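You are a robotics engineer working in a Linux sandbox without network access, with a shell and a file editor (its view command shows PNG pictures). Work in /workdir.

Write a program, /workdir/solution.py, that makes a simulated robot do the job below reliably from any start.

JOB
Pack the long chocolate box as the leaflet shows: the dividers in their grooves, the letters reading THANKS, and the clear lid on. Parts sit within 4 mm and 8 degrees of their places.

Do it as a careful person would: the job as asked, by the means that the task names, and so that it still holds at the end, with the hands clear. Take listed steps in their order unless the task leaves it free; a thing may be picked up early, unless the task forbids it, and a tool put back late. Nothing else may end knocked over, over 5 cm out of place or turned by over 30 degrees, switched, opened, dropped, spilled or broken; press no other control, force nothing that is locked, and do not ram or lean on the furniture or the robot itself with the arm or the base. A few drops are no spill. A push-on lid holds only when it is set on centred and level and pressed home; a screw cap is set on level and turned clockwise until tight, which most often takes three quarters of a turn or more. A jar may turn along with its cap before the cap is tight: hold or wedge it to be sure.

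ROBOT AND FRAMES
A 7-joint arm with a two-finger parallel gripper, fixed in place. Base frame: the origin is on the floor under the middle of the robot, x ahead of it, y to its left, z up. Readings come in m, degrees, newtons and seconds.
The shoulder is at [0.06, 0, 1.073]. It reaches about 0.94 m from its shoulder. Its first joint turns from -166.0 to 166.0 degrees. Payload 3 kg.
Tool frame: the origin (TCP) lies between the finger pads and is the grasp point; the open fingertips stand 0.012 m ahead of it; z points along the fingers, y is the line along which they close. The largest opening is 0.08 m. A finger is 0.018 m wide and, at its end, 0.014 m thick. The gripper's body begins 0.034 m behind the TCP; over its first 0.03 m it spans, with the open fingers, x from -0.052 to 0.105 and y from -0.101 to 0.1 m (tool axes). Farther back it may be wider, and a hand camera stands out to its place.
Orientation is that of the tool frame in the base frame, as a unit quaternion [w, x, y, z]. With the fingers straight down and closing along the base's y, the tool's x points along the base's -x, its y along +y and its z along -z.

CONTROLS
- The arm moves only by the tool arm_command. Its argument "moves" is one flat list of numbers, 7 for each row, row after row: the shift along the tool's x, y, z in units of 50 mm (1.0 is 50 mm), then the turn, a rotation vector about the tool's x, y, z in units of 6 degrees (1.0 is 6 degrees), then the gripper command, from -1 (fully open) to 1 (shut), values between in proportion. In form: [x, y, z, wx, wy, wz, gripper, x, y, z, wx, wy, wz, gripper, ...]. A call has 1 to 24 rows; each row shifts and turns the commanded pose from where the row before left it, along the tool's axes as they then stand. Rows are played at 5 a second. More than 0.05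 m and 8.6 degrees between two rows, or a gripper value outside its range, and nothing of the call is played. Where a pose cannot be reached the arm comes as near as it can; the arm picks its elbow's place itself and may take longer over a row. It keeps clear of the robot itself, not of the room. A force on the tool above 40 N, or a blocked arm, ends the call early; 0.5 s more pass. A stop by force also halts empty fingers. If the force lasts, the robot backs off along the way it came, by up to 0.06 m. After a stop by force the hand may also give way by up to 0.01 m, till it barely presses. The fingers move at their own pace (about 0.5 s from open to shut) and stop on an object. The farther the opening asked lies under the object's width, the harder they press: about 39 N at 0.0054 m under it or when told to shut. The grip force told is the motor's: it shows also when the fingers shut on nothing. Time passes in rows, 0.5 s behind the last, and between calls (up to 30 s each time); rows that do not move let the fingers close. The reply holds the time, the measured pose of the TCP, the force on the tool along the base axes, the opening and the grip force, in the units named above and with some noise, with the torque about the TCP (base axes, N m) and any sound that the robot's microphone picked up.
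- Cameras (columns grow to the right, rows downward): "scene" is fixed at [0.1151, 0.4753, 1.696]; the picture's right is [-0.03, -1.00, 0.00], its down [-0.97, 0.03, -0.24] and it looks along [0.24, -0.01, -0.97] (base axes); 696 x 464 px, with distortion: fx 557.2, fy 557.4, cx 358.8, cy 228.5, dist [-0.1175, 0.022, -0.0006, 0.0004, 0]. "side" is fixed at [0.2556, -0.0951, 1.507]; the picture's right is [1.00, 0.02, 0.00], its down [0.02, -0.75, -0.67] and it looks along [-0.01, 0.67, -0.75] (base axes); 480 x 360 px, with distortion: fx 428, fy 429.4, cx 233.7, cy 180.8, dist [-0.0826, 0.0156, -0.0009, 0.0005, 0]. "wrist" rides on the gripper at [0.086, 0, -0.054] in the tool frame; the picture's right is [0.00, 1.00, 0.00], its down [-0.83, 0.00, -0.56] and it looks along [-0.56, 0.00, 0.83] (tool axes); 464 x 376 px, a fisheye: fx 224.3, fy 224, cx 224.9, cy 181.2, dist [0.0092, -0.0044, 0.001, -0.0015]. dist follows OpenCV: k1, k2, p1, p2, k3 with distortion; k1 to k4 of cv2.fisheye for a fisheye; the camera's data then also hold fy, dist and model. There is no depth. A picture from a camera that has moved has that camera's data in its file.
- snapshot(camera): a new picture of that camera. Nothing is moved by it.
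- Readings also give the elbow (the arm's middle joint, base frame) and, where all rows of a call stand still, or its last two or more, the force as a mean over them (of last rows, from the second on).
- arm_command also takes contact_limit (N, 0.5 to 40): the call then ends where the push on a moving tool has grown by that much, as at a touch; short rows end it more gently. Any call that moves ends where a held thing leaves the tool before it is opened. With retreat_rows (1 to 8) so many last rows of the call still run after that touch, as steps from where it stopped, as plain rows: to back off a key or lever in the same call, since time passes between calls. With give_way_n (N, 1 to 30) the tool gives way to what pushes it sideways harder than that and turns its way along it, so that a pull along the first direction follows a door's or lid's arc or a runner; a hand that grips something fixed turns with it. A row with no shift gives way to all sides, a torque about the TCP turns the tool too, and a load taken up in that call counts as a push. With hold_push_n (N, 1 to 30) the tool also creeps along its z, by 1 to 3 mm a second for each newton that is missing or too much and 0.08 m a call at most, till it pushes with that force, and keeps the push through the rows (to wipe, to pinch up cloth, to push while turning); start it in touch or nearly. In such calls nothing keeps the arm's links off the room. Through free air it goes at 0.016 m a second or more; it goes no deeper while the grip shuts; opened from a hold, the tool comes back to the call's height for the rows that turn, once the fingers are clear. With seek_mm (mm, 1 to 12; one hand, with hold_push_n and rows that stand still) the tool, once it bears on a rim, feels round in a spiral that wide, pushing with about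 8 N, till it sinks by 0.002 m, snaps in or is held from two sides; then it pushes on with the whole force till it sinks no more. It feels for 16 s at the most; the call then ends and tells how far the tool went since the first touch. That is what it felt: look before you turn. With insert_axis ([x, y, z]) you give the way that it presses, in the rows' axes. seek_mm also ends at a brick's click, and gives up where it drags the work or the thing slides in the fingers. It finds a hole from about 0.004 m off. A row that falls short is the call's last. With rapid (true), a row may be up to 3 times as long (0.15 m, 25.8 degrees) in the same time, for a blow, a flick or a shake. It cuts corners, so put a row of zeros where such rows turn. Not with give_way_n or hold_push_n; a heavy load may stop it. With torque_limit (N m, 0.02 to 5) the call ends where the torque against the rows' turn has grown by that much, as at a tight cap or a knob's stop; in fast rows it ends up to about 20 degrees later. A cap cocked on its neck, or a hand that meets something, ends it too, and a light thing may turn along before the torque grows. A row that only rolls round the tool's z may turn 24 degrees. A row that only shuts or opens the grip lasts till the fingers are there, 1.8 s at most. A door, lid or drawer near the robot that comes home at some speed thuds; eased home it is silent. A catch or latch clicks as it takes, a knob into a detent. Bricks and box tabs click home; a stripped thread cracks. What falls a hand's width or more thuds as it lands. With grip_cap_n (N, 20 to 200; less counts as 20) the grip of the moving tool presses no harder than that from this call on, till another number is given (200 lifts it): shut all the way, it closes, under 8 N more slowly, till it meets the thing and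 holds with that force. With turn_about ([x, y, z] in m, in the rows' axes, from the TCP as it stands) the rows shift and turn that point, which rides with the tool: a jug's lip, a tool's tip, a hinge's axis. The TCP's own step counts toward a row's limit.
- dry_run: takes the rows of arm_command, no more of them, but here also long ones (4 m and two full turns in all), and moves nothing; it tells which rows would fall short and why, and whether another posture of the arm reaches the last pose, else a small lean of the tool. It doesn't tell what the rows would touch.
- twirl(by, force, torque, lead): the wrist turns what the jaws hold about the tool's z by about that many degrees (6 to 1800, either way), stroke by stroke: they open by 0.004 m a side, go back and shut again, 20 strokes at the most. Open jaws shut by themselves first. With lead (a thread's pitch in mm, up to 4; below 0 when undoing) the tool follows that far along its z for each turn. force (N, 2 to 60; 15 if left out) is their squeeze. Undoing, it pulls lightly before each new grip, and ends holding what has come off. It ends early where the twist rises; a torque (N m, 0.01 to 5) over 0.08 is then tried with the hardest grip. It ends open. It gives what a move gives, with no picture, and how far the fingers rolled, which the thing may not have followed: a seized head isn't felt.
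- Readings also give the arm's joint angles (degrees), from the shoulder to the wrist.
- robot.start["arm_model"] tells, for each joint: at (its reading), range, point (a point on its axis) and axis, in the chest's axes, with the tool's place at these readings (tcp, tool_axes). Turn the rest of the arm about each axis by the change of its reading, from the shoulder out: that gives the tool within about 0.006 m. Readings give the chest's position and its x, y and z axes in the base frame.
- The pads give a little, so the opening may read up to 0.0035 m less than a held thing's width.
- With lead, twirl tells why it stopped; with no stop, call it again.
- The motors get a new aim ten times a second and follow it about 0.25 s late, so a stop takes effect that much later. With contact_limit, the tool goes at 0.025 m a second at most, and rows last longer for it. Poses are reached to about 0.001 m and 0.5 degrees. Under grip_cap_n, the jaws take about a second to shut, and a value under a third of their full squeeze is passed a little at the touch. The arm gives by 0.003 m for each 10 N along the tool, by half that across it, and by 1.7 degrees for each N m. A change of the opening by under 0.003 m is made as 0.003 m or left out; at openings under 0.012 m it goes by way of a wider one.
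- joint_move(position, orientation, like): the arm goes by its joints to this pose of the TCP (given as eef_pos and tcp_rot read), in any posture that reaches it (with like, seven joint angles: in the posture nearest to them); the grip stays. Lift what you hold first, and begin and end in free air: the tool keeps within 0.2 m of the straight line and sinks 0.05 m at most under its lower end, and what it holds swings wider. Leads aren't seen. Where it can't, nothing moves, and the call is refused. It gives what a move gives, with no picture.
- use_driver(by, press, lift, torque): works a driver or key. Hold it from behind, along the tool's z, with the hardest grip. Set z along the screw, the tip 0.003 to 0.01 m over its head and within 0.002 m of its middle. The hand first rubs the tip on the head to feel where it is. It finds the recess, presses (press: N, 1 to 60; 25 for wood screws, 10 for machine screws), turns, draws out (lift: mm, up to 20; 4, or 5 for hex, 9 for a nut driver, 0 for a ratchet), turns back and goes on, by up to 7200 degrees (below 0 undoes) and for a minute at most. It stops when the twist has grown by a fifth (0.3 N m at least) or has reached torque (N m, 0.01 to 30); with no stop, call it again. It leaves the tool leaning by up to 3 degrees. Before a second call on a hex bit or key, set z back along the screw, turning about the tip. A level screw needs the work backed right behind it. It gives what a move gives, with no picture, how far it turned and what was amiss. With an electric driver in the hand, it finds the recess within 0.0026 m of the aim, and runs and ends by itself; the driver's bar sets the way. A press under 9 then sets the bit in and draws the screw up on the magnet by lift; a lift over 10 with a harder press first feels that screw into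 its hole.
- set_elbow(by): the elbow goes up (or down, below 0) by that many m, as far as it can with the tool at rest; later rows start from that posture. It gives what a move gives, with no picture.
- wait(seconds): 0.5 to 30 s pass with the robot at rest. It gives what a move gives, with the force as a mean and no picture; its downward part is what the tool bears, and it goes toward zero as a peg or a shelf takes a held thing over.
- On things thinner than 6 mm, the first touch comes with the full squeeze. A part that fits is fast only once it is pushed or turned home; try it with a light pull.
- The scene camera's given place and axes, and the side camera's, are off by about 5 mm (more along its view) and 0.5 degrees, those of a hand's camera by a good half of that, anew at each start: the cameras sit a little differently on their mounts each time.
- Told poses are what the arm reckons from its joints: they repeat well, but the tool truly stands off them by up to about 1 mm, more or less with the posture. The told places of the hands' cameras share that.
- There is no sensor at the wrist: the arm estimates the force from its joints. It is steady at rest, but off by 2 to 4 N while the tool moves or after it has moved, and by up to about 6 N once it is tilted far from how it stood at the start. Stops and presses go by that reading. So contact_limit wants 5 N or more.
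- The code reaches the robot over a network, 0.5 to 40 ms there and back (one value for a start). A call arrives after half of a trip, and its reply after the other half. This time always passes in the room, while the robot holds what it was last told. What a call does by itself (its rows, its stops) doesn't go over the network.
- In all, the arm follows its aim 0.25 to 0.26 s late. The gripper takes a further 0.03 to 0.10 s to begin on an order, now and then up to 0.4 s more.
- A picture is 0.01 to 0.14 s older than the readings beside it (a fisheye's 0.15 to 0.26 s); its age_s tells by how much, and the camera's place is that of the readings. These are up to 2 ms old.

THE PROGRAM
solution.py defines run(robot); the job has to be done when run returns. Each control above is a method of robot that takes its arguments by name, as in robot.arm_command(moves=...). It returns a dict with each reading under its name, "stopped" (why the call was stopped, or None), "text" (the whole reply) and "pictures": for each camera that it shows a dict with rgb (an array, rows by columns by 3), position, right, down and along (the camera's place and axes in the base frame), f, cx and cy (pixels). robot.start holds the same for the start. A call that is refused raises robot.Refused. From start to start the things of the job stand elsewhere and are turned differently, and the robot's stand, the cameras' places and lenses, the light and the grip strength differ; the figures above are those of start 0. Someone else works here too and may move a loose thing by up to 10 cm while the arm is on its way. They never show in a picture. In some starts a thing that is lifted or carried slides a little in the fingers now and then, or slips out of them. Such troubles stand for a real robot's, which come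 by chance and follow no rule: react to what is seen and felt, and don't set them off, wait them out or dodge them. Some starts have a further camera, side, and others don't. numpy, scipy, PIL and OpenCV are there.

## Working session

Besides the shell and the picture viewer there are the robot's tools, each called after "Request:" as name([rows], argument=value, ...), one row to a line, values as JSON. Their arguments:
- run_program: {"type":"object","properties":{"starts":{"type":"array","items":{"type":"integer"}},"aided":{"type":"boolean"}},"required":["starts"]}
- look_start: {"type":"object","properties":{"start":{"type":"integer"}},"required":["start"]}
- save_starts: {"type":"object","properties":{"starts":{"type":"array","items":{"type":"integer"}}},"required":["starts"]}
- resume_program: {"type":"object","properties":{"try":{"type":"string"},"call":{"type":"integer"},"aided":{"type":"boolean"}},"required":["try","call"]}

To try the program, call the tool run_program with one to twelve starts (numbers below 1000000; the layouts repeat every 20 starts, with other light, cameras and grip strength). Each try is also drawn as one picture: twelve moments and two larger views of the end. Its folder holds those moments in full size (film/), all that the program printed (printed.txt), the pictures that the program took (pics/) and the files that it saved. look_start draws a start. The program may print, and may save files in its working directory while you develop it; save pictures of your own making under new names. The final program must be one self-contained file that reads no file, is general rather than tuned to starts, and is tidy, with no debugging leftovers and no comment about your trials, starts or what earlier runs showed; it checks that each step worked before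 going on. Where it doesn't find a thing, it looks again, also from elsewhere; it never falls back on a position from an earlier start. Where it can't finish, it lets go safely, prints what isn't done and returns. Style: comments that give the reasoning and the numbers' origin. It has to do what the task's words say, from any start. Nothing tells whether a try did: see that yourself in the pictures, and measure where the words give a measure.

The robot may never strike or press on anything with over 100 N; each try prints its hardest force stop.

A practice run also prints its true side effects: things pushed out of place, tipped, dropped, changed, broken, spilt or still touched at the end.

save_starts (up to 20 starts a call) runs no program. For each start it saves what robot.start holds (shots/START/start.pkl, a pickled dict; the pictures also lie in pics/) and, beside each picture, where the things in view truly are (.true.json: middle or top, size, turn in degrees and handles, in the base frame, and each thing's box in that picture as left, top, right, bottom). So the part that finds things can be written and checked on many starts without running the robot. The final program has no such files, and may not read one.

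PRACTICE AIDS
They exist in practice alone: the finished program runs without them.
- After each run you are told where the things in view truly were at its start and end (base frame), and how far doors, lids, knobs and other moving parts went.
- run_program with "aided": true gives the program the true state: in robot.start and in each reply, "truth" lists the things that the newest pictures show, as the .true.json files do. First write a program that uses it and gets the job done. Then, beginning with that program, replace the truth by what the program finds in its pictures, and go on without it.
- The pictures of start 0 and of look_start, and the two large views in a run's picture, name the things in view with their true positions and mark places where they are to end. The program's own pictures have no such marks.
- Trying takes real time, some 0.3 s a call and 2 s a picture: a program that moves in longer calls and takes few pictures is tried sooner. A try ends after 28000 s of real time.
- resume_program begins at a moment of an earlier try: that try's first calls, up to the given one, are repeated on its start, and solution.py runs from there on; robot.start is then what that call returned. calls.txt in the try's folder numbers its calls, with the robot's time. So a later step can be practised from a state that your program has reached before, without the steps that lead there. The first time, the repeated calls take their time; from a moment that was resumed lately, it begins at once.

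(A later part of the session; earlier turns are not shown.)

View /workdir/runs/071_start291/film.png

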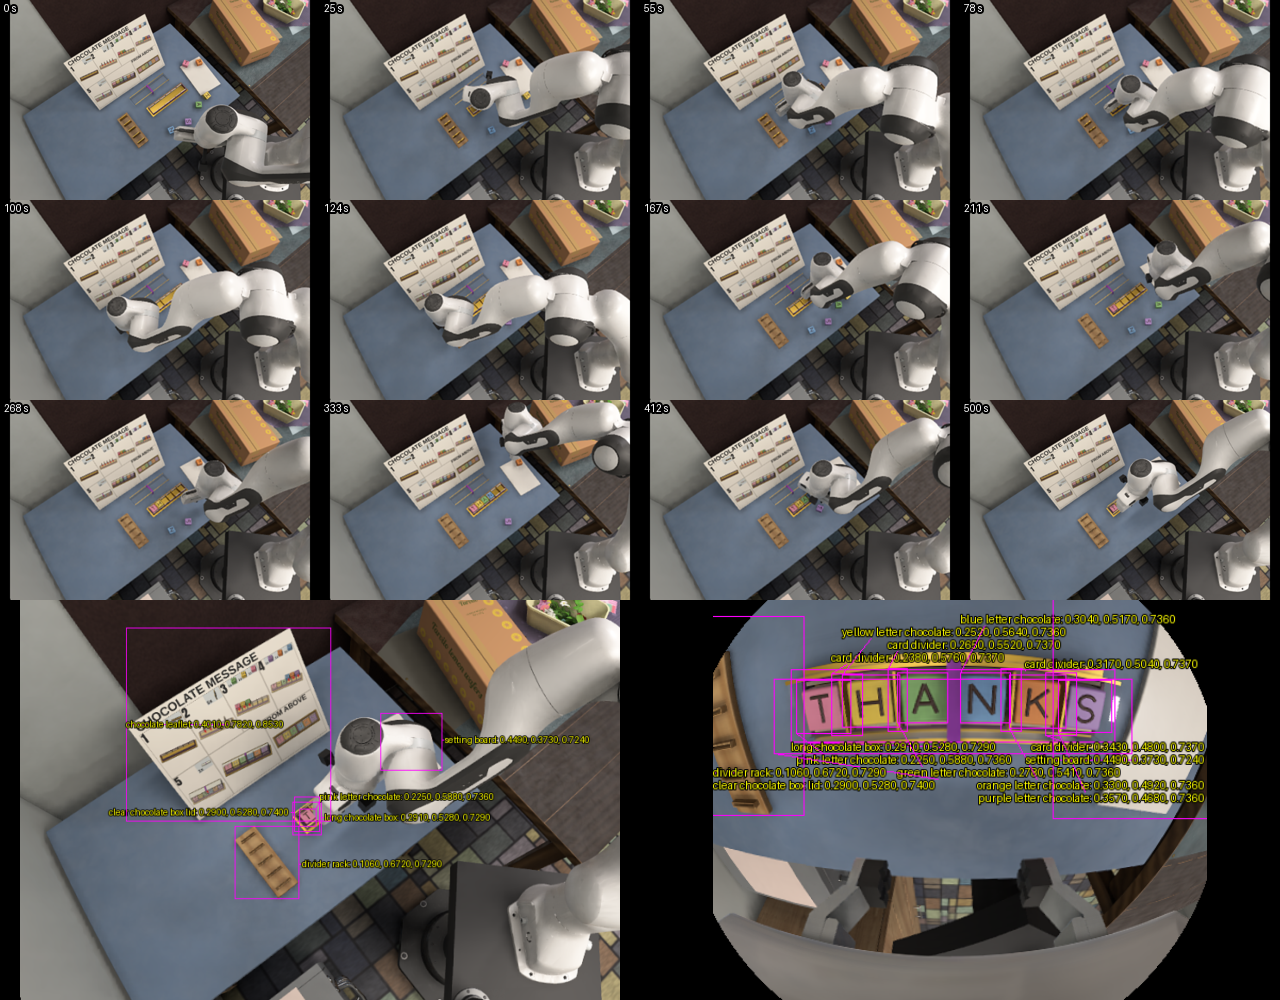

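```bash
cd /workdir && sed -n 1,420p solution.py
```

```text
"""Pack the chocolate box: five dividers, the letters THANKS, the clear lid.

Everything is measured with the wrist camera. A survey from above finds the parts by colour; close
up, models of their edges are fitted to the pictures. The box is measured again from right above
each place, in the same picture as the held part, so that the arm's own errors cancel.

Lengths are mm and angles degrees. Poses are 4 x 4 matrices in the base frame, with z counted from
the table top. The parts' sizes were measured on close pictures of them.
"""
import copy
from contextlib import suppress
from functools import lru_cache, partial
from itertools import chain, islice, product

import cv2
import numpy as np
from scipy import ndimage
from scipy.optimize import least_squares
from scipy.spatial import ConvexHull
from scipy.spatial.transform import Rotation


class Trouble(Exception):
    """A step did not go as planned; the message says how."""


class Slipped(Trouble):
    """The held part has left the fingers."""


class NoWay(Trouble):
    """None of the poses asked for can be got to."""


class Cramped(Trouble):
    """A part or its place is hemmed in or too far off."""

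    def __init__(self, name):
        super().__init__(f'there is no way to move the {name}')
        self.name = name


class Missing(Trouble):
    """A part is not where it was last seen."""

    def __init__(self, name):
        super().__init__(f'the {name} is not to be seen')
        self.name = name


# ---------------------------------------------------------------------------------------- poses

TABLE_HEIGHT = 720.0    # nominal; every close fit measures the height of its part again
SHOULDER = np.array([60.0, 0.0, 1073.0 - TABLE_HEIGHT])


def pose(position=(0, 0, 0), axes=np.eye(3)):
    matrix = np.eye(4)
    matrix[:3, :3], matrix[:3, 3] = axes, position
    return matrix


def shift(x=0.0, y=0.0, z=0.0):
    return pose((x, y, z))


def turn(x=0.0, y=0.0, z=0.0):
    """The turn by a rotation vector."""
    return pose(axes=cv2.Rodrigues(np.radians([x, y, z]))[0])


def step(six):
    """The pose of a shift and a rotation vector, given as six numbers."""
    return shift(*six[:3]) @ turn(*six[3:])


def six_of(matrix):
    return np.r_[matrix[:3, 3], Rotation.from_matrix(matrix[:3, :3]).as_rotvec(degrees=True)]


def inv(matrix):
    return pose(-matrix[:3, 3] @ matrix[:3, :3], matrix[:3, :3].T)


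def apply(matrix, points):
    return np.asarray(points, float) @ matrix[:3, :3].T + matrix[:3, 3]


def poses(positions, rotations):
    matrices = np.tile(np.eye(4), (len(positions), 1, 1))
    matrices[:, :3, 3], matrices[:, :3, :3] = positions, rotations.as_matrix()
    return matrices


def apply_each(matrices, points):
    return matrices[:, None, :3, 3] + points @ matrices[:, :3, :3].transpose(0, 2, 1)


def flat(x, y, heading, z=0.0):
    """The pose of something that stands level."""
    return shift(x, y, z) @ turn(z=heading)


def heading_of(matrix):
    return np.degrees(np.arctan2(matrix[1, 0], matrix[0, 0]))


def tilt_of(matrix):
    return np.degrees(np.arccos(np.clip(matrix[2, 2], -1, 1)))


def levelled(matrix):
    return flat(matrix[0, 3], matrix[1, 3], heading_of(matrix), matrix[2, 3])


def raised(matrix, height):
    return shift(z=height) @ matrix


def wrap(angle):
    return (angle + 180) % 360 - 180


def distance(a, b):
    return np.linalg.norm(a[:3, 3] - b[:3, 3])


def azimuth(point):
    """The direction of a point as seen from the shoulder."""
    return np.degrees(np.arctan2(point[1] - SHOULDER[1], point[0] - SHOULDER[0]))


DOWN = turn(x=180)      # turns a level frame into that of a tool that points down, same x


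class Block:
    """A cuboid, given by two corners in a frame: an obstacle, or something that hides the view."""

    def __init__(self, low, high, frame=np.eye(4)):
        low, high = np.minimum(low, high), np.maximum(low, high)
        self.frame = frame @ shift(*(low + high) / 2)
        self.half = (high - low) / 2

    def moved(self, matrix):
        return Block(-self.half, self.half, matrix @ self.frame)

    def grown(self, margin):
        return Block(-self.half - margin, self.half + margin, self.frame)

    def gap(self, points):
        """The distance of each point from the block, below 0 inside."""
        out = np.abs(apply(inv(self.frame), points)) - self.half
        return np.linalg.norm(np.maximum(out, 0), axis=-1) + np.minimum(out.max(-1), 0)

    def hides(self, points, eye):
        """Which points are hidden from the eye; those on the visible surface are not."""
        local = inv(self.frame)
        start = apply(local, points)
        ray = apply(local, eye) - start
        ray[np.abs(ray) < 1e-9] = 1e-9
        a, b = (0.4 - self.half - start) / ray, (self.half - 0.4 - start) / ray
        enter, leave = np.minimum(a, b).max(-1), np.maximum(a, b).min(-1)
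        return (leave > np.maximum(enter, 0)) & (enter < 1)

    def hit(self, eye, rays):
        """How far each ray from the eye goes till it meets the block, and across which axis."""
        start, rays = apply(inv(self.frame), eye), rays @ self.frame[:3, :3] + 1e-12
        middle, half = -start / rays, self.half / np.abs(rays)
        enter = (middle - half).max(-1)
        return np.where((middle + half).min(-1) > np.maximum(enter, 0), enter, np.inf), (middle - half).argmax(-1)

    def surface(self, spacing):
        """Points all over the block's faces."""
        lines = [np.linspace(-h, h, int(np.ceil(2 * h / spacing)) + 1) for h in self.half]
        points = np.stack(np.meshgrid(*lines), -1).reshape(-1, 3)
        return apply(self.frame, points[(np.abs(points) > self.half - 1e-6).any(1)])


def centred(x, y, bottom, top, frame=np.eye(4)):
    """A block of half sizes x and y around the z axis."""
    return Block((-x, -y, bottom), (x, y, top), frame)


# ------------------------------------------------------------------------------------- pictures

# The wrist camera in the tool frame, as told; the true mount is a few mm off (see calibrate).
MOUNT = pose((85.6, -0.4, -52.9), np.array([[0, 1, 0], [-0.8268, 0, -0.5625], [-0.5625, 0, 0.8268]]).T)

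# Colours as (log red/green, log blue/green), once the picture is balanced so that the table top
# has TABLE_RGB. Shadows and exposure leave such ratios alone.
TABLE_RGB = np.array([95.0, 115.0, 145.0])
HUES = dict(table=(-0.19, 0.23), white=(-0.02, 0.03), T=(0.4, 0.21), H=(0.09, -0.68),
            A=(-0.3, -0.36), N=(-0.33, 0.32), K=(0.42, -0.46), S=(0.19, 0.42))
# Mixes of red, green and blue that bring out the edges between the parts' colours.
MIXES = dict(light=(0.33, 0.34, 0.33), blue=(0, 0, 1), green=(0, 1, 0), yellow=(0.4, 0.4, -0.8),
             gold=(0, 0.65, -1), warm=(0.6, 0, -0.6), violet=(0.5, -1, 0.5))


def hand_blocks(opening):
    """The fingers and the hand's body in the tool frame."""
    blocks = [Block((-28, -102, -100), (28, 102, -34))]
    for side in (1, -1):
        pad = opening / 2
        blocks += [Block((-9.5, side * pad, -8), (9.5, side * (pad + 14), 12)),
                   Block((-10.5, side * (pad + 3), -20), (10.5, side * (pad + 21), -8)),
                   Block((-11.5, side * (pad + 8), -34), (11.5, side * (pad + 28), -20))]
    return blocks


class View:
    """A picture of the wrist camera, with the tool's pose at that moment."""

    def __init__(self, picture, opening, mount, gain):
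        axes = np.column_stack([picture[name] for name in ('right', 'down', 'along')])
        told = pose(np.multiply(picture['position'], 1000) - (0, 0, TABLE_HEIGHT),
                    Rotation.from_matrix(axes).as_matrix())
        self.tool = told @ inv(MOUNT)
        self.mount = mount
        self.picture = picture
        self.hand = [block.moved(self.tool) for block in hand_blocks(opening)]
        self.balance(gain)

    def balance(self, gain):
        self.rgb = (self.picture['rgb'] * gain).astype(np.float32)
        logs = np.log(cv2.GaussianBlur(self.rgb, (0, 0), 0.7) + 4)
        self.hue = logs[..., [0, 2]] - logs[..., [1]]
        self.channels = {}

    @property
    def camera(self):
        return self.tool @ self.mount

    def project(self, points, camera=None):
        """Pixels of points, by the fisheye model."""
        local = apply(inv(self.camera if camera is None else camera), points)
        off_axis = np.hypot(local[..., 0], local[..., 1]) + 1e-9
        angle = np.arctan2(off_axis, local[..., 2])
        lens = self.picture
        scale = angle * np.polyval([*lens['dist'][::-1], 1], angle ** 2) / off_axis
        return local[..., :2] * scale[..., None] * (lens['f'], lens['fy']) + (lens['cx'], lens['cy'])

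    def rays(self):
        """The direction that each pixel looks in."""
        lens, angles = self.picture, np.linspace(0, 1.5, 200)
        rows, columns = np.indices(self.rgb.shape[:2])
        plane = np.dstack([(columns - lens['cx']) / lens['f'], (rows - lens['cy']) / lens['fy']])
        radius = np.linalg.norm(plane, axis=-1, keepdims=True) + 1e-9
        angle = np.interp(radius, angles * np.polyval([*lens['dist'][::-1], 1], angles ** 2), angles)
        return np.dstack([plane / radius * np.sin(angle), np.cos(angle)]) @ self.camera[:3, :3].T

    def sees(self, points, blocks=()):
        """Which points are in the picture, and hidden neither by the hand nor by the blocks."""
        pixels = self.project(points)
        size = np.array(self.rgb.shape[1::-1])
        seen = ((pixels > 4) & (pixels < size - 5)).all(-1)
        seen &= np.linalg.norm(pixels - size / 2, axis=-1) < 225      # the lens's round field
        for block in [*self.hand, *blocks]:
            seen[seen] = ~block.hides(points[seen], self.camera[:3, 3])
        return seen

    def channel(self, name):
        """A grey picture: a mix of the colours, or for a letter how far (in percent) the hue has
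        gone from that of the table or board towards the letter's."""
        if name not in self.channels:
            if name in MIXES:
                image = self.rgb @ np.float32(MIXES[name])
            else:
                ways = [np.subtract(HUES[name], HUES[ground]) for ground in ('table', 'white')]
                offset = self.hue - HUES[name]
                image = 100 + 100 * np.min([offset @ way / (way @ way) for way in ways], 0)
                aside = np.min([np.abs(offset @ (way[1], -way[0])) / np.linalg.norm(way) for way in ways], 0)
                image = np.clip(image, -20, 110) * (1 - ramp(aside, 0.14, 0.3))
            self.channels[name] = image.astype(np.float32)
        return self.channels[name]

    def be_picky(self, letter):
        """On the box or the rack, H and K have to be told from gold and wood. By this measure of
        redness H has 0, gold 0.05 to 0.2, wood 0.15 to 0.23, and K 0.35."""
        redness = self.hue @ np.float32((1, 0.12))
        keep = dict(H=1 - ramp(redness, 0.03, 0.06), K=ramp(redness, 0.23, 0.29)).get(letter, 1)
        self.channels[letter] = self.channel(letter) * keep


def ramp(values, low, high):
    return np.clip((values - low) / (high - low), 0, 1)


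def sample(image, pixels):
    """The image's values at a two-dimensional array of pixels."""
    return cv2.remap(image, pixels.astype(np.float32), None, cv2.INTER_LINEAR,
                     borderMode=cv2.BORDER_REPLICATE)


# --------------------------------------------------------------------------------- edge fitting

class Model:
    """A part's visible edges as sample points, and the blocks that it is made of."""

    def __init__(self, edges, blocks=()):
        """An edge is (from, to, samples, the direction in which the channel grows, channel). One
        that shows only as part of the outline adds the normals of its two faces."""
        rows = [(np.add(a, np.subtract(b, a) * (i + 0.5) / count), np.subtract(b, a), rising, name,
                 faces or np.zeros((2, 3)))
                for a, b, count, rising, name, *faces in edges for i in range(count)]
        self.points, self.along, self.rising, self.names, self.faces = map(np.array, zip(*rows))
        self.along = self.along / np.linalg.norm(self.along, axis=1, keepdims=True)
        self.blocks = list(blocks)

    def at(self, where):
        return [block.moved(where) for block in self.blocks]


def outline(x, y, z, channel, sign, counts):
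    """The four edges of a level rectangle; the channel grows outward for sign 1."""
    edges = []
    for s in (1, -1):
        edges += [((2 - x, s * y, z), (x - 2, s * y, z), counts[0], (0, s * sign, 0), channel),
                  ((s * x, 2 - y, z), (s * x, y - 2, z), counts[1], (s * sign, 0, 0), channel)]
    return edges


SIGNS = np.array([(x, y, z) for x in (1, -1) for y in (1, -1) for z in (1, -1)])


def body_edges(half, inset, counts, channel, middle=(0, 0, 0)):
    """The twelve edges of a cuboid, each used where it forms the outline. Seen aslant, a rounded
    edge's outline lies inside the sharp corner: by `inset`."""
    edges, unit = [], np.eye(3)
    for i, j, k in ((0, 1, 2), (1, 2, 0), (2, 0, 1)):
        for s, t in SIGNS[:4, 1:]:
            corner = (s * unit[i] + t * unit[j]) * np.subtract(half, inset) + middle
            length = 0.85 * unit[k] * half
            edges.append((corner - length, corner + length, counts[k], -s * unit[i] - t * unit[j], channel,
                          s * unit[i], t * unit[j]))
    return edges


PROFILE_STEP = 0.25     # px between the samples across an edge


def edge_profiles(model, view, where, blocks, reach):
    """For the model's visible points: their indices, pixels, image normals, and the slope of the
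    picture along each normal, out to `reach` pixels either way."""
    points = apply(where, model.points)
    beside = apply(where, model.points + 0.8 * model.rising)
    blocks = [*blocks, *model.at(where)]
    pixels = view.project(points)
    along = view.project(apply(where, model.points + 0.1 * model.along)) - pixels
    along /= np.linalg.norm(along, axis=1, keepdims=True) + 1e-12
    normals = along[:, ::-1] * (-1, 1)
    rise = ((view.project(beside) - pixels) * normals).sum(1)
    normals *= np.sign(rise)[:, None]
    facing = np.einsum('nfk,nk->nf', model.faces, apply(inv(where), view.camera[:3, 3]) - model.points)
    shows = np.where(model.faces.any((1, 2)), facing.prod(1) < 0, view.sees(beside, blocks))
    index = np.flatnonzero(shows & view.sees(points, blocks) & (np.abs(rise) > 0.1))
    offsets = np.arange(-reach - 1, reach + 1.01, PROFILE_STEP)
    values = np.zeros((len(index), len(offsets)))
    for name in set(model.names[index]):
        mine = model.names[index] == name
        i = index[mine]
        across = pixels[i, None] + normals[i, None] * offsets[:, None]
        for aside in (-0.7, 0, 0.7):
            values[mine] += sample(view.channel(name), across + aside * along[i, None]) / 3
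    slopes = ndimage.gaussian_filter1d(values, 2.4, axis=1, order=1, mode='nearest') / PROFILE_STEP
    return index, pixels[index], normals[index], slopes[:, 4:-4]


def best_draw(slopes, jacobian, sigma, reach):
    """Of many random changes of the pose, the one that lays most points on edges."""
    strength = ndimage.gaussian_filter1d(np.clip(slopes / 12, -0.3, 1), reach / 2.5, axis=1, mode='constant')
    random, best = np.random.default_rng(0), np.zeros(len(sigma))
    for spread in (1, 0.4, 0.15):
        draws = best + random.normal(size=(1000, len(sigma))) * sigma * spread
        draws[0] = best
        columns = np.clip((draws @ jacobian.T + reach) / PROFILE_STEP + 0.5, 0, slopes.shape[1] - 1)
        scores = strength[np.arange(len(slopes)), columns.astype(int)].mean(1)
        best = draws[np.argmax(scores - 0.002 * ((draws / sigma) ** 2).sum(1))]
    return best


def nearest_edges(slopes, reach):
    """The offset of the strongest near edge in each profile, and whether there is one."""
    offsets = np.arange(slopes.shape[1]) * PROFILE_STEP - reach
    left, middle, right = slopes[:, :-2], slopes[:, 1:-1], slopes[:, 2:]
    peaks = (middle >= left) & (middle > right) & (middle > 3)
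    merit = np.where(peaks, middle * np.exp(-(offsets[1:-1] / reach) ** 2), 0)
    at = np.arange(len(slopes)), merit.argmax(1)
    vertex = (left[at] - right[at]) / np.minimum(2 * (left[at] - 2 * middle[at] + right[at]), -1e-9)
    return offsets[1:-1][at[1]] + PROFILE_STEP * np.clip(vertex, -1, 1), peaks.any(1)


def fit(model, views, guess, sigma, blocks=(), reach=8):
    """Move a model from its guessed pose until its edges lie on those of the pictures.

    sigma tells how far off the guess may be, along and about the model's axes. Returns the pose
    and the share of the visible edges that were found where the model has them.
    """
    sigma, x, share = np.add(sigma, 1e-3), np.zeros(6), 0.0
    for stage, reach in enumerate((reach, 3, 2, 1.5, 1.5)):
        slopes, jacobian, by_hue = [], [], []
        for view in views:
            index, pixels, normals, profile = edge_profiles(model, view, guess @ step(x), blocks, reach)
            nudged = [view.project(apply(guess @ step(x + nudge), model.points[index])) for nudge in 0.01 * np.eye(6)]
            slopes.append(profile)
            jacobian.append(((nudged - pixels) * normals).sum(2).T / 0.01)
            by_hue += [name not in MIXES for name in model.names[index]]
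        slopes, jacobian = np.vstack(slopes), np.vstack(jacobian)
        if len(slopes) < 6:
            return guess, 0.0
        if stage == 0:
            x = best_draw(slopes, jacobian, sigma, reach)
            continue
        # Blur makes the brighter side's hue spread, by some 0.7 px: one more unknown, lest the
        # size of an outline be mistaken for its distance.
        jacobian, spread, start = np.column_stack([jacobian, by_hue]), np.r_[sigma, 0.7], np.r_[x, 0]
        offsets, found = nearest_edges(slopes, reach)
        change = np.zeros(7)
        for _ in range(6):      # least squares with Cauchy weights; an edge is good to 0.5 px
            misses = offsets - jacobian @ change
            weights = found / (1 + (3 * misses / reach) ** 2) / 0.5 ** 2
```

```bash
cd /workdir && sed -n 2080,2490p solution.py
```

```text
    def regrip_divider(self, index):
        """Let the divider drop onto its long edge on the table, between loosened fingers, and take
        it anew. That tells how deep it sits between them, and a picture tells the rest."""
        arm, places = self.arm, both_ways(groove(self.parts['box'], index))
        hold = max(CARD_HOLDS, key=lambda hold: any(self.can_put('divider', place, inv(hold), 14) for place in places))
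        self.grip = max((self.grip @ flip for flip in FLIPS), key=lambda grip: np.trace((grip @ hold)[:3, :3]))
        card = arm.tool @ self.grip
        heading = heading_of(card @ turn(z=90)) - 90 - azimuth(card[:3, 3])
        # From a corner it falls onto the long edge, as long as that rises by less than 56 degrees.
        drops = (flat(*spot, azimuth(spot) + heading + angle) @ turn(y=slope) for slope, spot, angle in product(
            (0, 20, -20, 40, -40), self.free_spots('divider', card[:2, 3]), (0, 40, -40, 80, -80)))
        drops = (raised(drop, 2 - apply(drop, SIGNS * CARD)[:, 2].min()) for drop in drops)
        stand = standing(self.lower(drop for drop in drops if self.feasible(drop @ inv(self.grip), 14)
                                    and self.feasible(standing(drop) @ hold, 14)))
        tumbled = abs(self.origin[2, 2]) < 0.9
        arm.set_opening(7)
        arm.move(stand @ hold, stride=3, touch=TOUCH)
        self.take('divider', stand, hold)
        arm.move(raised(arm.tool, 20), stride=15)
        if not self.check_grip(self.look(), x=6, z=0.3) and tumbled:
            self.put_back()
            raise Trouble('the divider did not show between the fingers')

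    def plan_by_faces(self, card):
        """For a fallen divider that stands or leans steeply: the upright pose that the closing fingers
        bring it to, the hold and their opening; or None."""
        lean = np.degrees(np.arctan2(card[2, 1], np.hypot(*card[:2, 1])))
        corners = apply(card, SIGNS * CARD * (1, 0, 1))
        foot = flat(*corners[corners[:, 2].argmin(), :2], heading_of(card @ turn(z=90)) - 90, corners[:, 2].min())
        upright = foot @ turn(x=-lean) @ inv(foot) @ card
        top = apply(upright, SIGNS * CARD)[:, 2].max()
        opening = 16 + 2 * (top - foot[2, 3]) * abs(card[2, 1])
        for depth, pitch, along, spin in product((13, 9, 6), (0, 15, -15, 30), (0, 10, -10), (0, 180)):
            tool = flat(*upright[:2, 3], heading_of(foot) + spin) @ shift(along) @ from_above(top, depth, pitch)
            if (abs(lean) < 40 and top - depth < corners[:, 2].max() - 4
                    and all(self.feasible(tool, width, 'divider') for width in (opening, 2))):
                return upright, inv(upright) @ tool, opening
        return None

    def edge_holds(self, card):
        """The free holds from edge to edge, with a corner of the fingertips near the card's rim. With
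        each comes a turn of the card's frame that has x between the fingers and z towards that rim."""
        for flip in [flip @ quarter for quarter in (turn(), turn(y=90)) for flip in FLIPS]:
            frame, rim = card @ flip, np.abs(flip[:3, 2]) @ CARD
            hinge, rise = frame[:3, 0], frame[2, 2]
            if abs(hinge[2]) > 0.5 or rise < -0.15:
                continue
            ahead = np.cross(hinge, (0, 0, 1)) / np.hypot(*hinge[:2])
            axes = np.column_stack([ahead, hinge, np.cross(ahead, hinge)])
            width = 2 * np.abs(flip[:3, 0]) @ CARD
            pitches = (25, -15, 35, -22, 10, 2, -2)
            for pitch, inset in (*product(pitches, (8, 4)), *product(pitches, (15, 22))):
                # Where the card lies flat, the corner comes right down on what it lies on.
                for depth in (1.8,) if rise < 0.15 else (4, 1.8):
                    corner = raised(pose(apply(frame, (0, 0, rim - inset)), axes), -depth)
                    tool = corner @ DOWN @ turn(y=pitch) @ shift(9 * np.sign(pitch), 0, -12)
                    if all(self.feasible(raised(tool, 3), width + more, 'divider') for more in (12, 0)):
                        yield flip, inv(card) @ tool
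                        break

    def edge_moves(self, card, rests, by_sides=False):
        """The holds by its ends, or also by its long sides, that bring a divider to one of these
        resting poses; each with that pose."""
        holds = [(flip, hold) for flip, hold in self.edge_holds(card) if by_sides or abs(flip[0, 0]) > 0.5]
        for rest in rests:
            moves = ((hold, way @ inv(flip)) for way in both_ways(rest) for flip, hold in holds)
            yield from islice(((hold, goal) for hold, goal in moves
                               if tilt_of(goal @ hold @ DOWN) < 55 and self.feasible(goal @ hold, 50, 'divider')), 1)

    def leaning_rests(self, card):
        """Against the rack's plate, clear of its frames and at 27 degrees: a steeper divider slides off."""
        sides = [turn(z=side) @ shift(along, PLATE[0]) for side in (90, -90) for along in (18, -18, 54, -54)]
        for spot in sides + [turn(z=end) @ shift(0, PLATE[1]) for end in (0, 180)]:
            edge = raised(self.parts['rack'] @ spot, 2 * PLATE[2] + 1.5)
            if distance(edge, card) > 20 and self.table.bare_share(edge @ shift(y=22), 20, 8) > 0.7:
                yield edge @ turn(x=63) @ shift(0, CARD[1], -8.5)

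    def plan_by_edges(self, card):
        """This near the table the hand can tip by some 70 degrees: too little to stand a lying divider
        up at once. So it is first leaned on the rack, and before that, if need be, laid elsewhere.
        Returns the next hold and the pose to let go in, or None."""
        spots = [flat(*spot, azimuth(spot) + spin) for spot in self.free_spots('divider', card[:2, 3])
                 for spin in range(0, 360, 30)]
        upright = [raised(spot, CARD[2] + 0.5) for spot in spots]
        lying = [raised(spot, 6) @ turn(x=90) for spot in spots]
        leaning = [rest for rest in self.leaning_rests(card) if any(self.edge_moves(rest, upright))]
        detours = ((hold, goal) for hold, goal in islice(self.edge_moves(card, lying, by_sides=True), 30)
                   if any(self.edge_moves(raised(goal, -5), leaning)))
        return next(chain(self.edge_moves(card, upright), self.edge_moves(card, leaning), detours), None)

    def fetch_fallen_divider(self):
        """Unless it has fallen home. Only one that lies too flat to be taken by its faces is taken by its edges."""
        for _ in range(5):
            self.arm.set_opening(80)
            card = self.measure_divider(self.origin)
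            if self.tick_off(card):
                return
            plan = self.plan_by_faces(card)
            if plan:
                self.go_and_pick('divider', *plan)
                self.jolted = True
                return
            plan = self.plan_by_edges(card)
            if plan is None:
                raise Trouble('there is no way to take the fallen divider')
            hold, goal = plan
            self.go_and_pick('divider', card, hold, span('divider', hold) + 12, grazing=True)
            self.set_down([goal], span('divider', hold) + 12)
        raise Trouble('the fallen divider could not be stood up')

    def tick_off(self, card):
        """If a measured divider sits in a groove or a slot, note that; returns whether it does."""
        for (filled, index, place), flip in product(self.empty_seats(), FLIPS):
            if in_place(card @ flip, place):
                filled.add(index)
                del self.parts['divider']
                return True
        return False

    def place_divider(self, index):
        if 'divider' in self.parts:
            self.fetch_fallen_divider()
        if index in self.grooves:
            return
        if not self.held:
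            self.fetch_divider(index)
        if self.jolted:
            self.regrip_divider(index)
        # With the ends taking turns, one nudge makes up for the other.
        self.insert('divider', partial(groove, index=index), True, 14, ENDS[::-1] if index % 2 else ENDS)
        # It counts as a stray one till it has been seen in its groove, from both sides.
        tool, self.parts['divider'] = raised(self.arm.tool, -20), groove(self.parts['box'], index)
        views = [self.look_over(tool, aside) for aside in (45, -45)]
        place = groove(self.refit('box', views[-1]), index)
        card, score = best_of(improve(self.clues_in(views), seat_guesses(place)))
        if score < 0.16 or not self.tick_off(card):
            raise Trouble('the divider did not show in its groove')

    # -- letters

    def letter_places(self, letter):
        return both_ways(cell(self.parts['box'], letter))[:1 + (letter in TWO_WAY)]

    def plan_letter(self, letter, where):
        """A hold across the letter's height, so that the fingers come down over the box's walls and
        not on the dividers; or None."""
        if tilt_of(where) > 40:
            return None
        return self.plan_hold('letter', letter, where, LETTER_HOLDS, (42, 38), self.letter_places(letter))

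    def free_spots(self, name, near):
        """Bare places on the table to put a part down, the nearest first."""
        spots = self.table.open_spots(45)
        points = np.column_stack([spots, np.full(len(spots), 5)])
        spots = spots[np.min([block.gap(points) for block in self.others(name)], 0) > 50]
        radius = np.linalg.norm(spots - SHOULDER[:2], axis=1)
        picked = []
        for spot in spots[np.argsort(np.linalg.norm(spots - near, axis=1) + 2 * np.abs(radius - 480).clip(120))]:
            if all(np.linalg.norm(spot - other) > 55 for other in picked):
                picked.append(spot)
        return picked[:14]

    def can_take(self, name, where, hold):
        return all(self.feasible(where @ hold, span(name, hold) + more, name) for more in (12, -4))

    def can_go_on(self, letter, drop):
        """Whether a letter that is let go like this can then go into the box or be tipped."""
        rest = at_rest(drop, LETTER)
        return (self.plan_letter(letter, rest) is not None
                or any(self.can_take(letter, rest, hold) for hold, _ in tipping_moves(rest)))

    def letter_drops(self, letter, hold, pitch, spin, spots):
        """Poses to let go of a letter in, with the hand at that pitch and as near that spin as may be."""
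        for spot, heading in product(spots, sorted(range(100, 380, 30), key=lambda heading: abs(heading - spin))):
            drop = flat(*spot, azimuth(spot) + heading) @ DOWN @ turn(y=pitch) @ pose(axes=hold[:3, :3].T)
            drop = raised(drop, 0.7 - foot_of(drop))
            if self.feasible(drop @ hold, 54, letter) and self.can_go_on(letter, drop):
                yield drop

    def plan_shift(self, letter, where):
        """For a letter that can't go straight into the box: a hold, and some poses to let go of it in."""
        spots = self.free_spots(letter, where[:2, 3])
        for hold, pitch in tipping_moves(where) + carrying_moves(where):
            if self.can_take(letter, where, hold):
                drops = list(islice(self.letter_drops(letter, hold, pitch, polar(where @ hold)[3], spots), 20))
                if drops:
                    return hold, drops
        raise Cramped(letter)

    def take_letter(self, letter, where, read, hold):
        self.arm.set_opening(span(letter, hold) + 12)
        view = self.look_over(where @ hold)
        if self.aloft(where):
            view.be_picky(letter)
        sigma = np.where(np.abs(where[2, :3]) > 0.7, 0.3, 1.5)      # it can't have moved up or down
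        seen, share = fit(letter_model(letter, read), [view], where, (*sigma, *(0.6 / sigma)),
                          self.blocks('box', 'rack', 'leaflet'), 6)
        if share < 0.3:         # against the box or behind the lid, half its outline may not show
            raise Missing(letter)
        self.pick(letter, seen, hold)
        self.jolted = share < 0.5 or tilt_of(seen) % 90 > 5     # half seen or propped up, it is only roughly known
        self.lift()

    def fetch_letter(self, letter):
        """Unless it has fallen home."""
        for _ in range(5):
            self.arm.set_opening(80)
            where, read = self.measure_letter(letter)
            if read and any(in_place(where, place) for place in self.letter_places(letter)):
                self.cells.add(letter)
                del self.parts[letter]
                return
            hold = self.plan_letter(letter, where) if read and not self.aloft(where) else None
            if hold is not None:
                self.take_letter(letter, where, read, hold)
                return
            hold, drops = self.plan_shift(letter, where)
            self.take_letter(letter, where, read, hold)
            self.set_down(drops, 54)
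        raise Trouble(f'the {letter} could not be turned up')

    def place_letter(self, letter):
        place_in = partial(cell, letter=letter)
        if letter not in self.cells and not self.held:
            self.fetch_letter(letter)
        if self.held:
            self.insert('letter', place_in, letter in TWO_WAY, 38)
            self.cells.add(letter)
        if self.needs_redoing(f'the letter {letter}', self.shows(Model(stroke_edges(letter)), place_in, 0.7)):
            self.cells.remove(letter)
            self.take_out(letter, place_in(self.parts['box']))

    # -- lid

    def plan_lid(self, lid):
        return self.plan_hold('lid', 'lid', lid, LID_HOLDS, (60, 62), both_ways(lid_seat(self.parts['box'])))

    def fetch_lid(self):
        if self.plan_lid(self.parts['lid']) is None:
            self.free_lid()
        hold = self.plan_lid(self.parts['lid'])
        self.arm.set_opening(60)
        lid = self.refit('lid', self.look_over(self.parts['lid'] @ hold))
        self.pick('lid', lid, hold)
        self.lift()

    def plan_roll(self, lid):
        """For a lid on its back or side: the arc on which the fingertips, pressed onto an upper edge,
        roll it onto its next face; or None. It topples at 68 degrees from its back, 41 from its side."""
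        width, radius = np.abs(resting_face(lid)[:3, 1:3].T) @ LID * (1, 2) - (0, 1.5)
        angles = np.radians(np.linspace(0, 72 if tilt_of(lid) > 135 else 47, 9))
        for pitch, side, spin in product((0, -10, -17), (90, -90), (0, 180)):
            edge = flat(*lid[:2, 3], heading_of(lid) + side) @ shift(width)
            hand = turn(z=spin) @ DOWN @ turn(y=pitch) @ shift(z=-12)
            arc = [edge @ shift(2 + radius * np.sin(angle), 0, radius * np.cos(angle)) for angle in angles]
            way = [point @ hand for point in (*arc, arc[-1] @ shift(12))]
            if (edge[:3, 0] @ lid[:3, 2] < 0.5 and self.table.bare_share(edge @ shift(20), 18, LID[0]) > 0.8
                    and all(self.feasible(tool, 50, 'lid') for tool in way)):
                return way
        return None

    def plan_lid_shift(self, lid):
        """A hold on a fallen lid, with the hand aslant if need be; the grip that the pads make of
        it; and a pose to set it down in, where there is most room."""
        face = resting_face(lid)
        top, strips = np.abs(face[:3, 2]) @ LID, self.table.open_strips(85, 45)
        for lean, pitch, spin in product((0, 10, -10, 20, -20, 30, -30), (0, 10, -10), (0, 180)):
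            square = face @ turn(z=spin) @ from_above(top, 16, pitch)
            for strip in strips if self.can_take('lid', lid, turn(x=lean) @ square) else ():
                goal = raised(strip, top + 1) @ inv(face)
                if self.can_take('lid', goal, square) and self.plan_lid(raised(strip, LID[2])) is not None:
                    return turn(x=lean) @ square, inv(square), goal
        raise Trouble('there is no way to take the fallen lid')

    def right_lid(self):
        """Stand a lid that has fallen, or sits askew on the box, on the table again."""
        for _ in range(6):
            self.arm.set_opening(80)
            lid = self.measure_lid()
            rest = at_rest(lid, LID)
            lying = tilt_of(lid @ inv(rest)) < 4 and lid[2, 3] < rest[2, 3] + 4
            if lying and tilt_of(lid) < 45:
                self.parts['lid'], self.lid_astray = rest, False
                return
            self.survey()
            lid = self.parts['lid'] = rest if lying else lid
            way = lying and self.plan_roll(lid)
            if way:
                self.arm.set_opening(50)
                self.go([hover(way[0])])
                self.descend('lid', raised(way[0], 4))
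                self.arm.move(*way, stride=2, touch=2 * TOUCH)
                self.lift()
            else:
                hold, grip, goal = self.plan_lid_shift(lid)
                self.go_and_pick('lid', lid, hold, span('lid', hold) + 12)
                self.grip = grip
                self.set_down([goal], span('lid', hold) + 12)
        raise Trouble('the lid could not be turned up')

    def place_lid(self):
        if not self.held:
            if self.lid_astray:
                self.right_lid()
            self.fetch_lid()
        self.insert('lid', lid_seat, True, 62)
        self.parts['lid'], self.lid_astray = lid_seat(self.parts['box']), True
        if self.needs_redoing('the lid', self.closed()):
            raise Trouble('the lid did not show in its place')

    def closed(self):
        """Whether the lid shows in its place, with the word under it. The box's walls can't be
        made out through the lid, so the letters tell where the box is."""
        box = self.parts['box']
        for back in (60, 30):
            view = self.look_from(box @ flat(0, 0, spin, 115) @ shift(-back) @ DOWN for spin in (90, -90, 0, 180))
            offsets = []
            for letter in WORD:
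                where, share = fit(Model(stroke_edges(letter)), [view], cell(box, letter), (2, 2, 1, 1, 1, 2), reach=6)
                if share > 0.7:
                    offsets.append((where - cell(box, letter))[:3, 3])
            if len(offsets) > 3:        # glare or the ribbon may hide one or two
                seat = lid_seat(shift(*np.mean(offsets, 0)[:2]) @ box)
                lid, share = fit_lid(view, seat, (2, 2, 2, 1, 1, 1))
                if share > 0.5 and in_place(lid, seat):
                    return True
        return False

    # -- the whole

    def put_back(self):
        """Set the held part down where it came from or, failing that, on what is right under it."""
        opening = span(self.held, self.hold) + 12
        try:
            self.set_down([raised(self.origin, 1)], opening)
        except NoWay:
            self.arm.move(raised(self.arm.tool, 15 - self.arm.tool[2, 3]), stride=3, touch=TOUCH)
            self.parts[self.held] = levelled(self.arm.tool @ self.grip)
            self.release(opening)

    def recover(self, trouble):
        """Find out how things stand after a trouble."""
        name = self.held
        if isinstance(trouble, Missing):
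            self.search(trouble.name)
        elif name and isinstance(trouble, Slipped):
            self.parts[name] = flat(*self.arm.tool[:2, 3], heading_of(self.arm.tool @ self.grip), half_size(name)[2])
            self.release(span(name, self.hold) + 12)
            self.lid_astray = name == 'lid'
            if name in WORD:
                self.search(name)
        elif isinstance(trouble, Cramped):
            if name:
                self.put_back()
            self.make_room(trouble.name)
            if trouble.name in WORD:
                self.free_letter(trouble.name)
        elif name == 'divider' and span(name, self.hold) < 2 * CARD[2] - 5:
            self.jolted = True      # held by its faces, it can be taken anew without being let go
        elif not name and isinstance(trouble, NoWay) and self.arm.tool[2, 3] > ABOVE_ALL - 10:
            self.arm.untwist()      # up there, nothing but its posture hinders it
        else:
            if name:
                self.put_back()
            if self.table and not self.lid_astray:
                self.survey()       # something may have been pushed into the way

    def attempt(self, action, *arguments):
        """Begin a step again after each trouble, a few times; returns whether it was done."""
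        last = None
        for _ in range(10):
            try:
                if last:
                    self.recover(last)
                action(*arguments)
                return True
            except (Trouble, ValueError, cv2.error) as trouble:     # the latter two: a fit with nothing to fit
                print(f'Trouble: {trouble}.')
                last = trouble
        self.let_go()
        return False

    def let_go(self):
        with suppress(Trouble):
            if self.held and self.arm.width > EMPTY:
                self.put_back()
        with suppress(Trouble):
            self.release(self.arm.width + 12)

    def pack(self):
        """Each stage has to be complete before the next; returns what is not done."""
        if not self.attempt(self.survey):
            return ['anything, since the parts were not found']
        divided = all(self.attempt(self.place_divider, index) for index in range(5))
        undone = [f'divider {i + 1}' for i in range(5) if i not in self.grooves]
        if self.rack_home and not self.attempt(self.draw, 'rack', *self.rack_home):
            undone.append('the rack back where it stood')
        # A letter that is hemmed in by others gets a second turn.
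        for letter in 2 * WORD if divided else ():
            if letter not in self.cells:
                self.attempt(self.place_letter, letter)
        undone += [f'the letter {letter}' for letter in WORD if letter not in self.cells]
        if len(self.cells) < len(WORD) or not self.attempt(self.place_lid):
            undone.append('the lid')
        return undone + [f'the check of {label}' for label in sorted(self.doubts)]


def run(robot):
    undone = Packer(robot).pack()
    print(f'Not done: {", ".join(undone)}.' if undone else 'The box is packed.')
```

```bash
cd /workdir && cp solution.py solution_run071.py && sed -i 's/\btrials\b/varied/g' src/e_loose.py && python build.py && python lint.py | head -3 && diff solution.py solution_run071.py
```

```text
2491 lines; long: [] trailing: []
unused run
[(2458, "print(f'Trouble: {trouble}.')"), (2488, 'def run(robot):'), (2490, 'print(f\'Not done: {", ".join(undone)}.\' if undone else \'The box is packed.\')')]
1037,1039c1037,1039
<         varied = cards.repeat(81, 0) @ poses(changes[:, :3], Rotation.from_rotvec(changes[:, 3:] / 12))
<         scores = scores_of(varied, blur).reshape(-1, 81)
<         cards = varied[81 * np.arange(len(cards)) + scores.argmax(1)]
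---
>         trials = cards.repeat(81, 0) @ poses(changes[:, :3], Rotation.from_rotvec(changes[:, 3:] / 12))
>         scores = scores_of(trials, blur).reshape(-1, 81)
>         cards = trials[81 * np.arange(len(cards)) + scores.argmax(1)]
```

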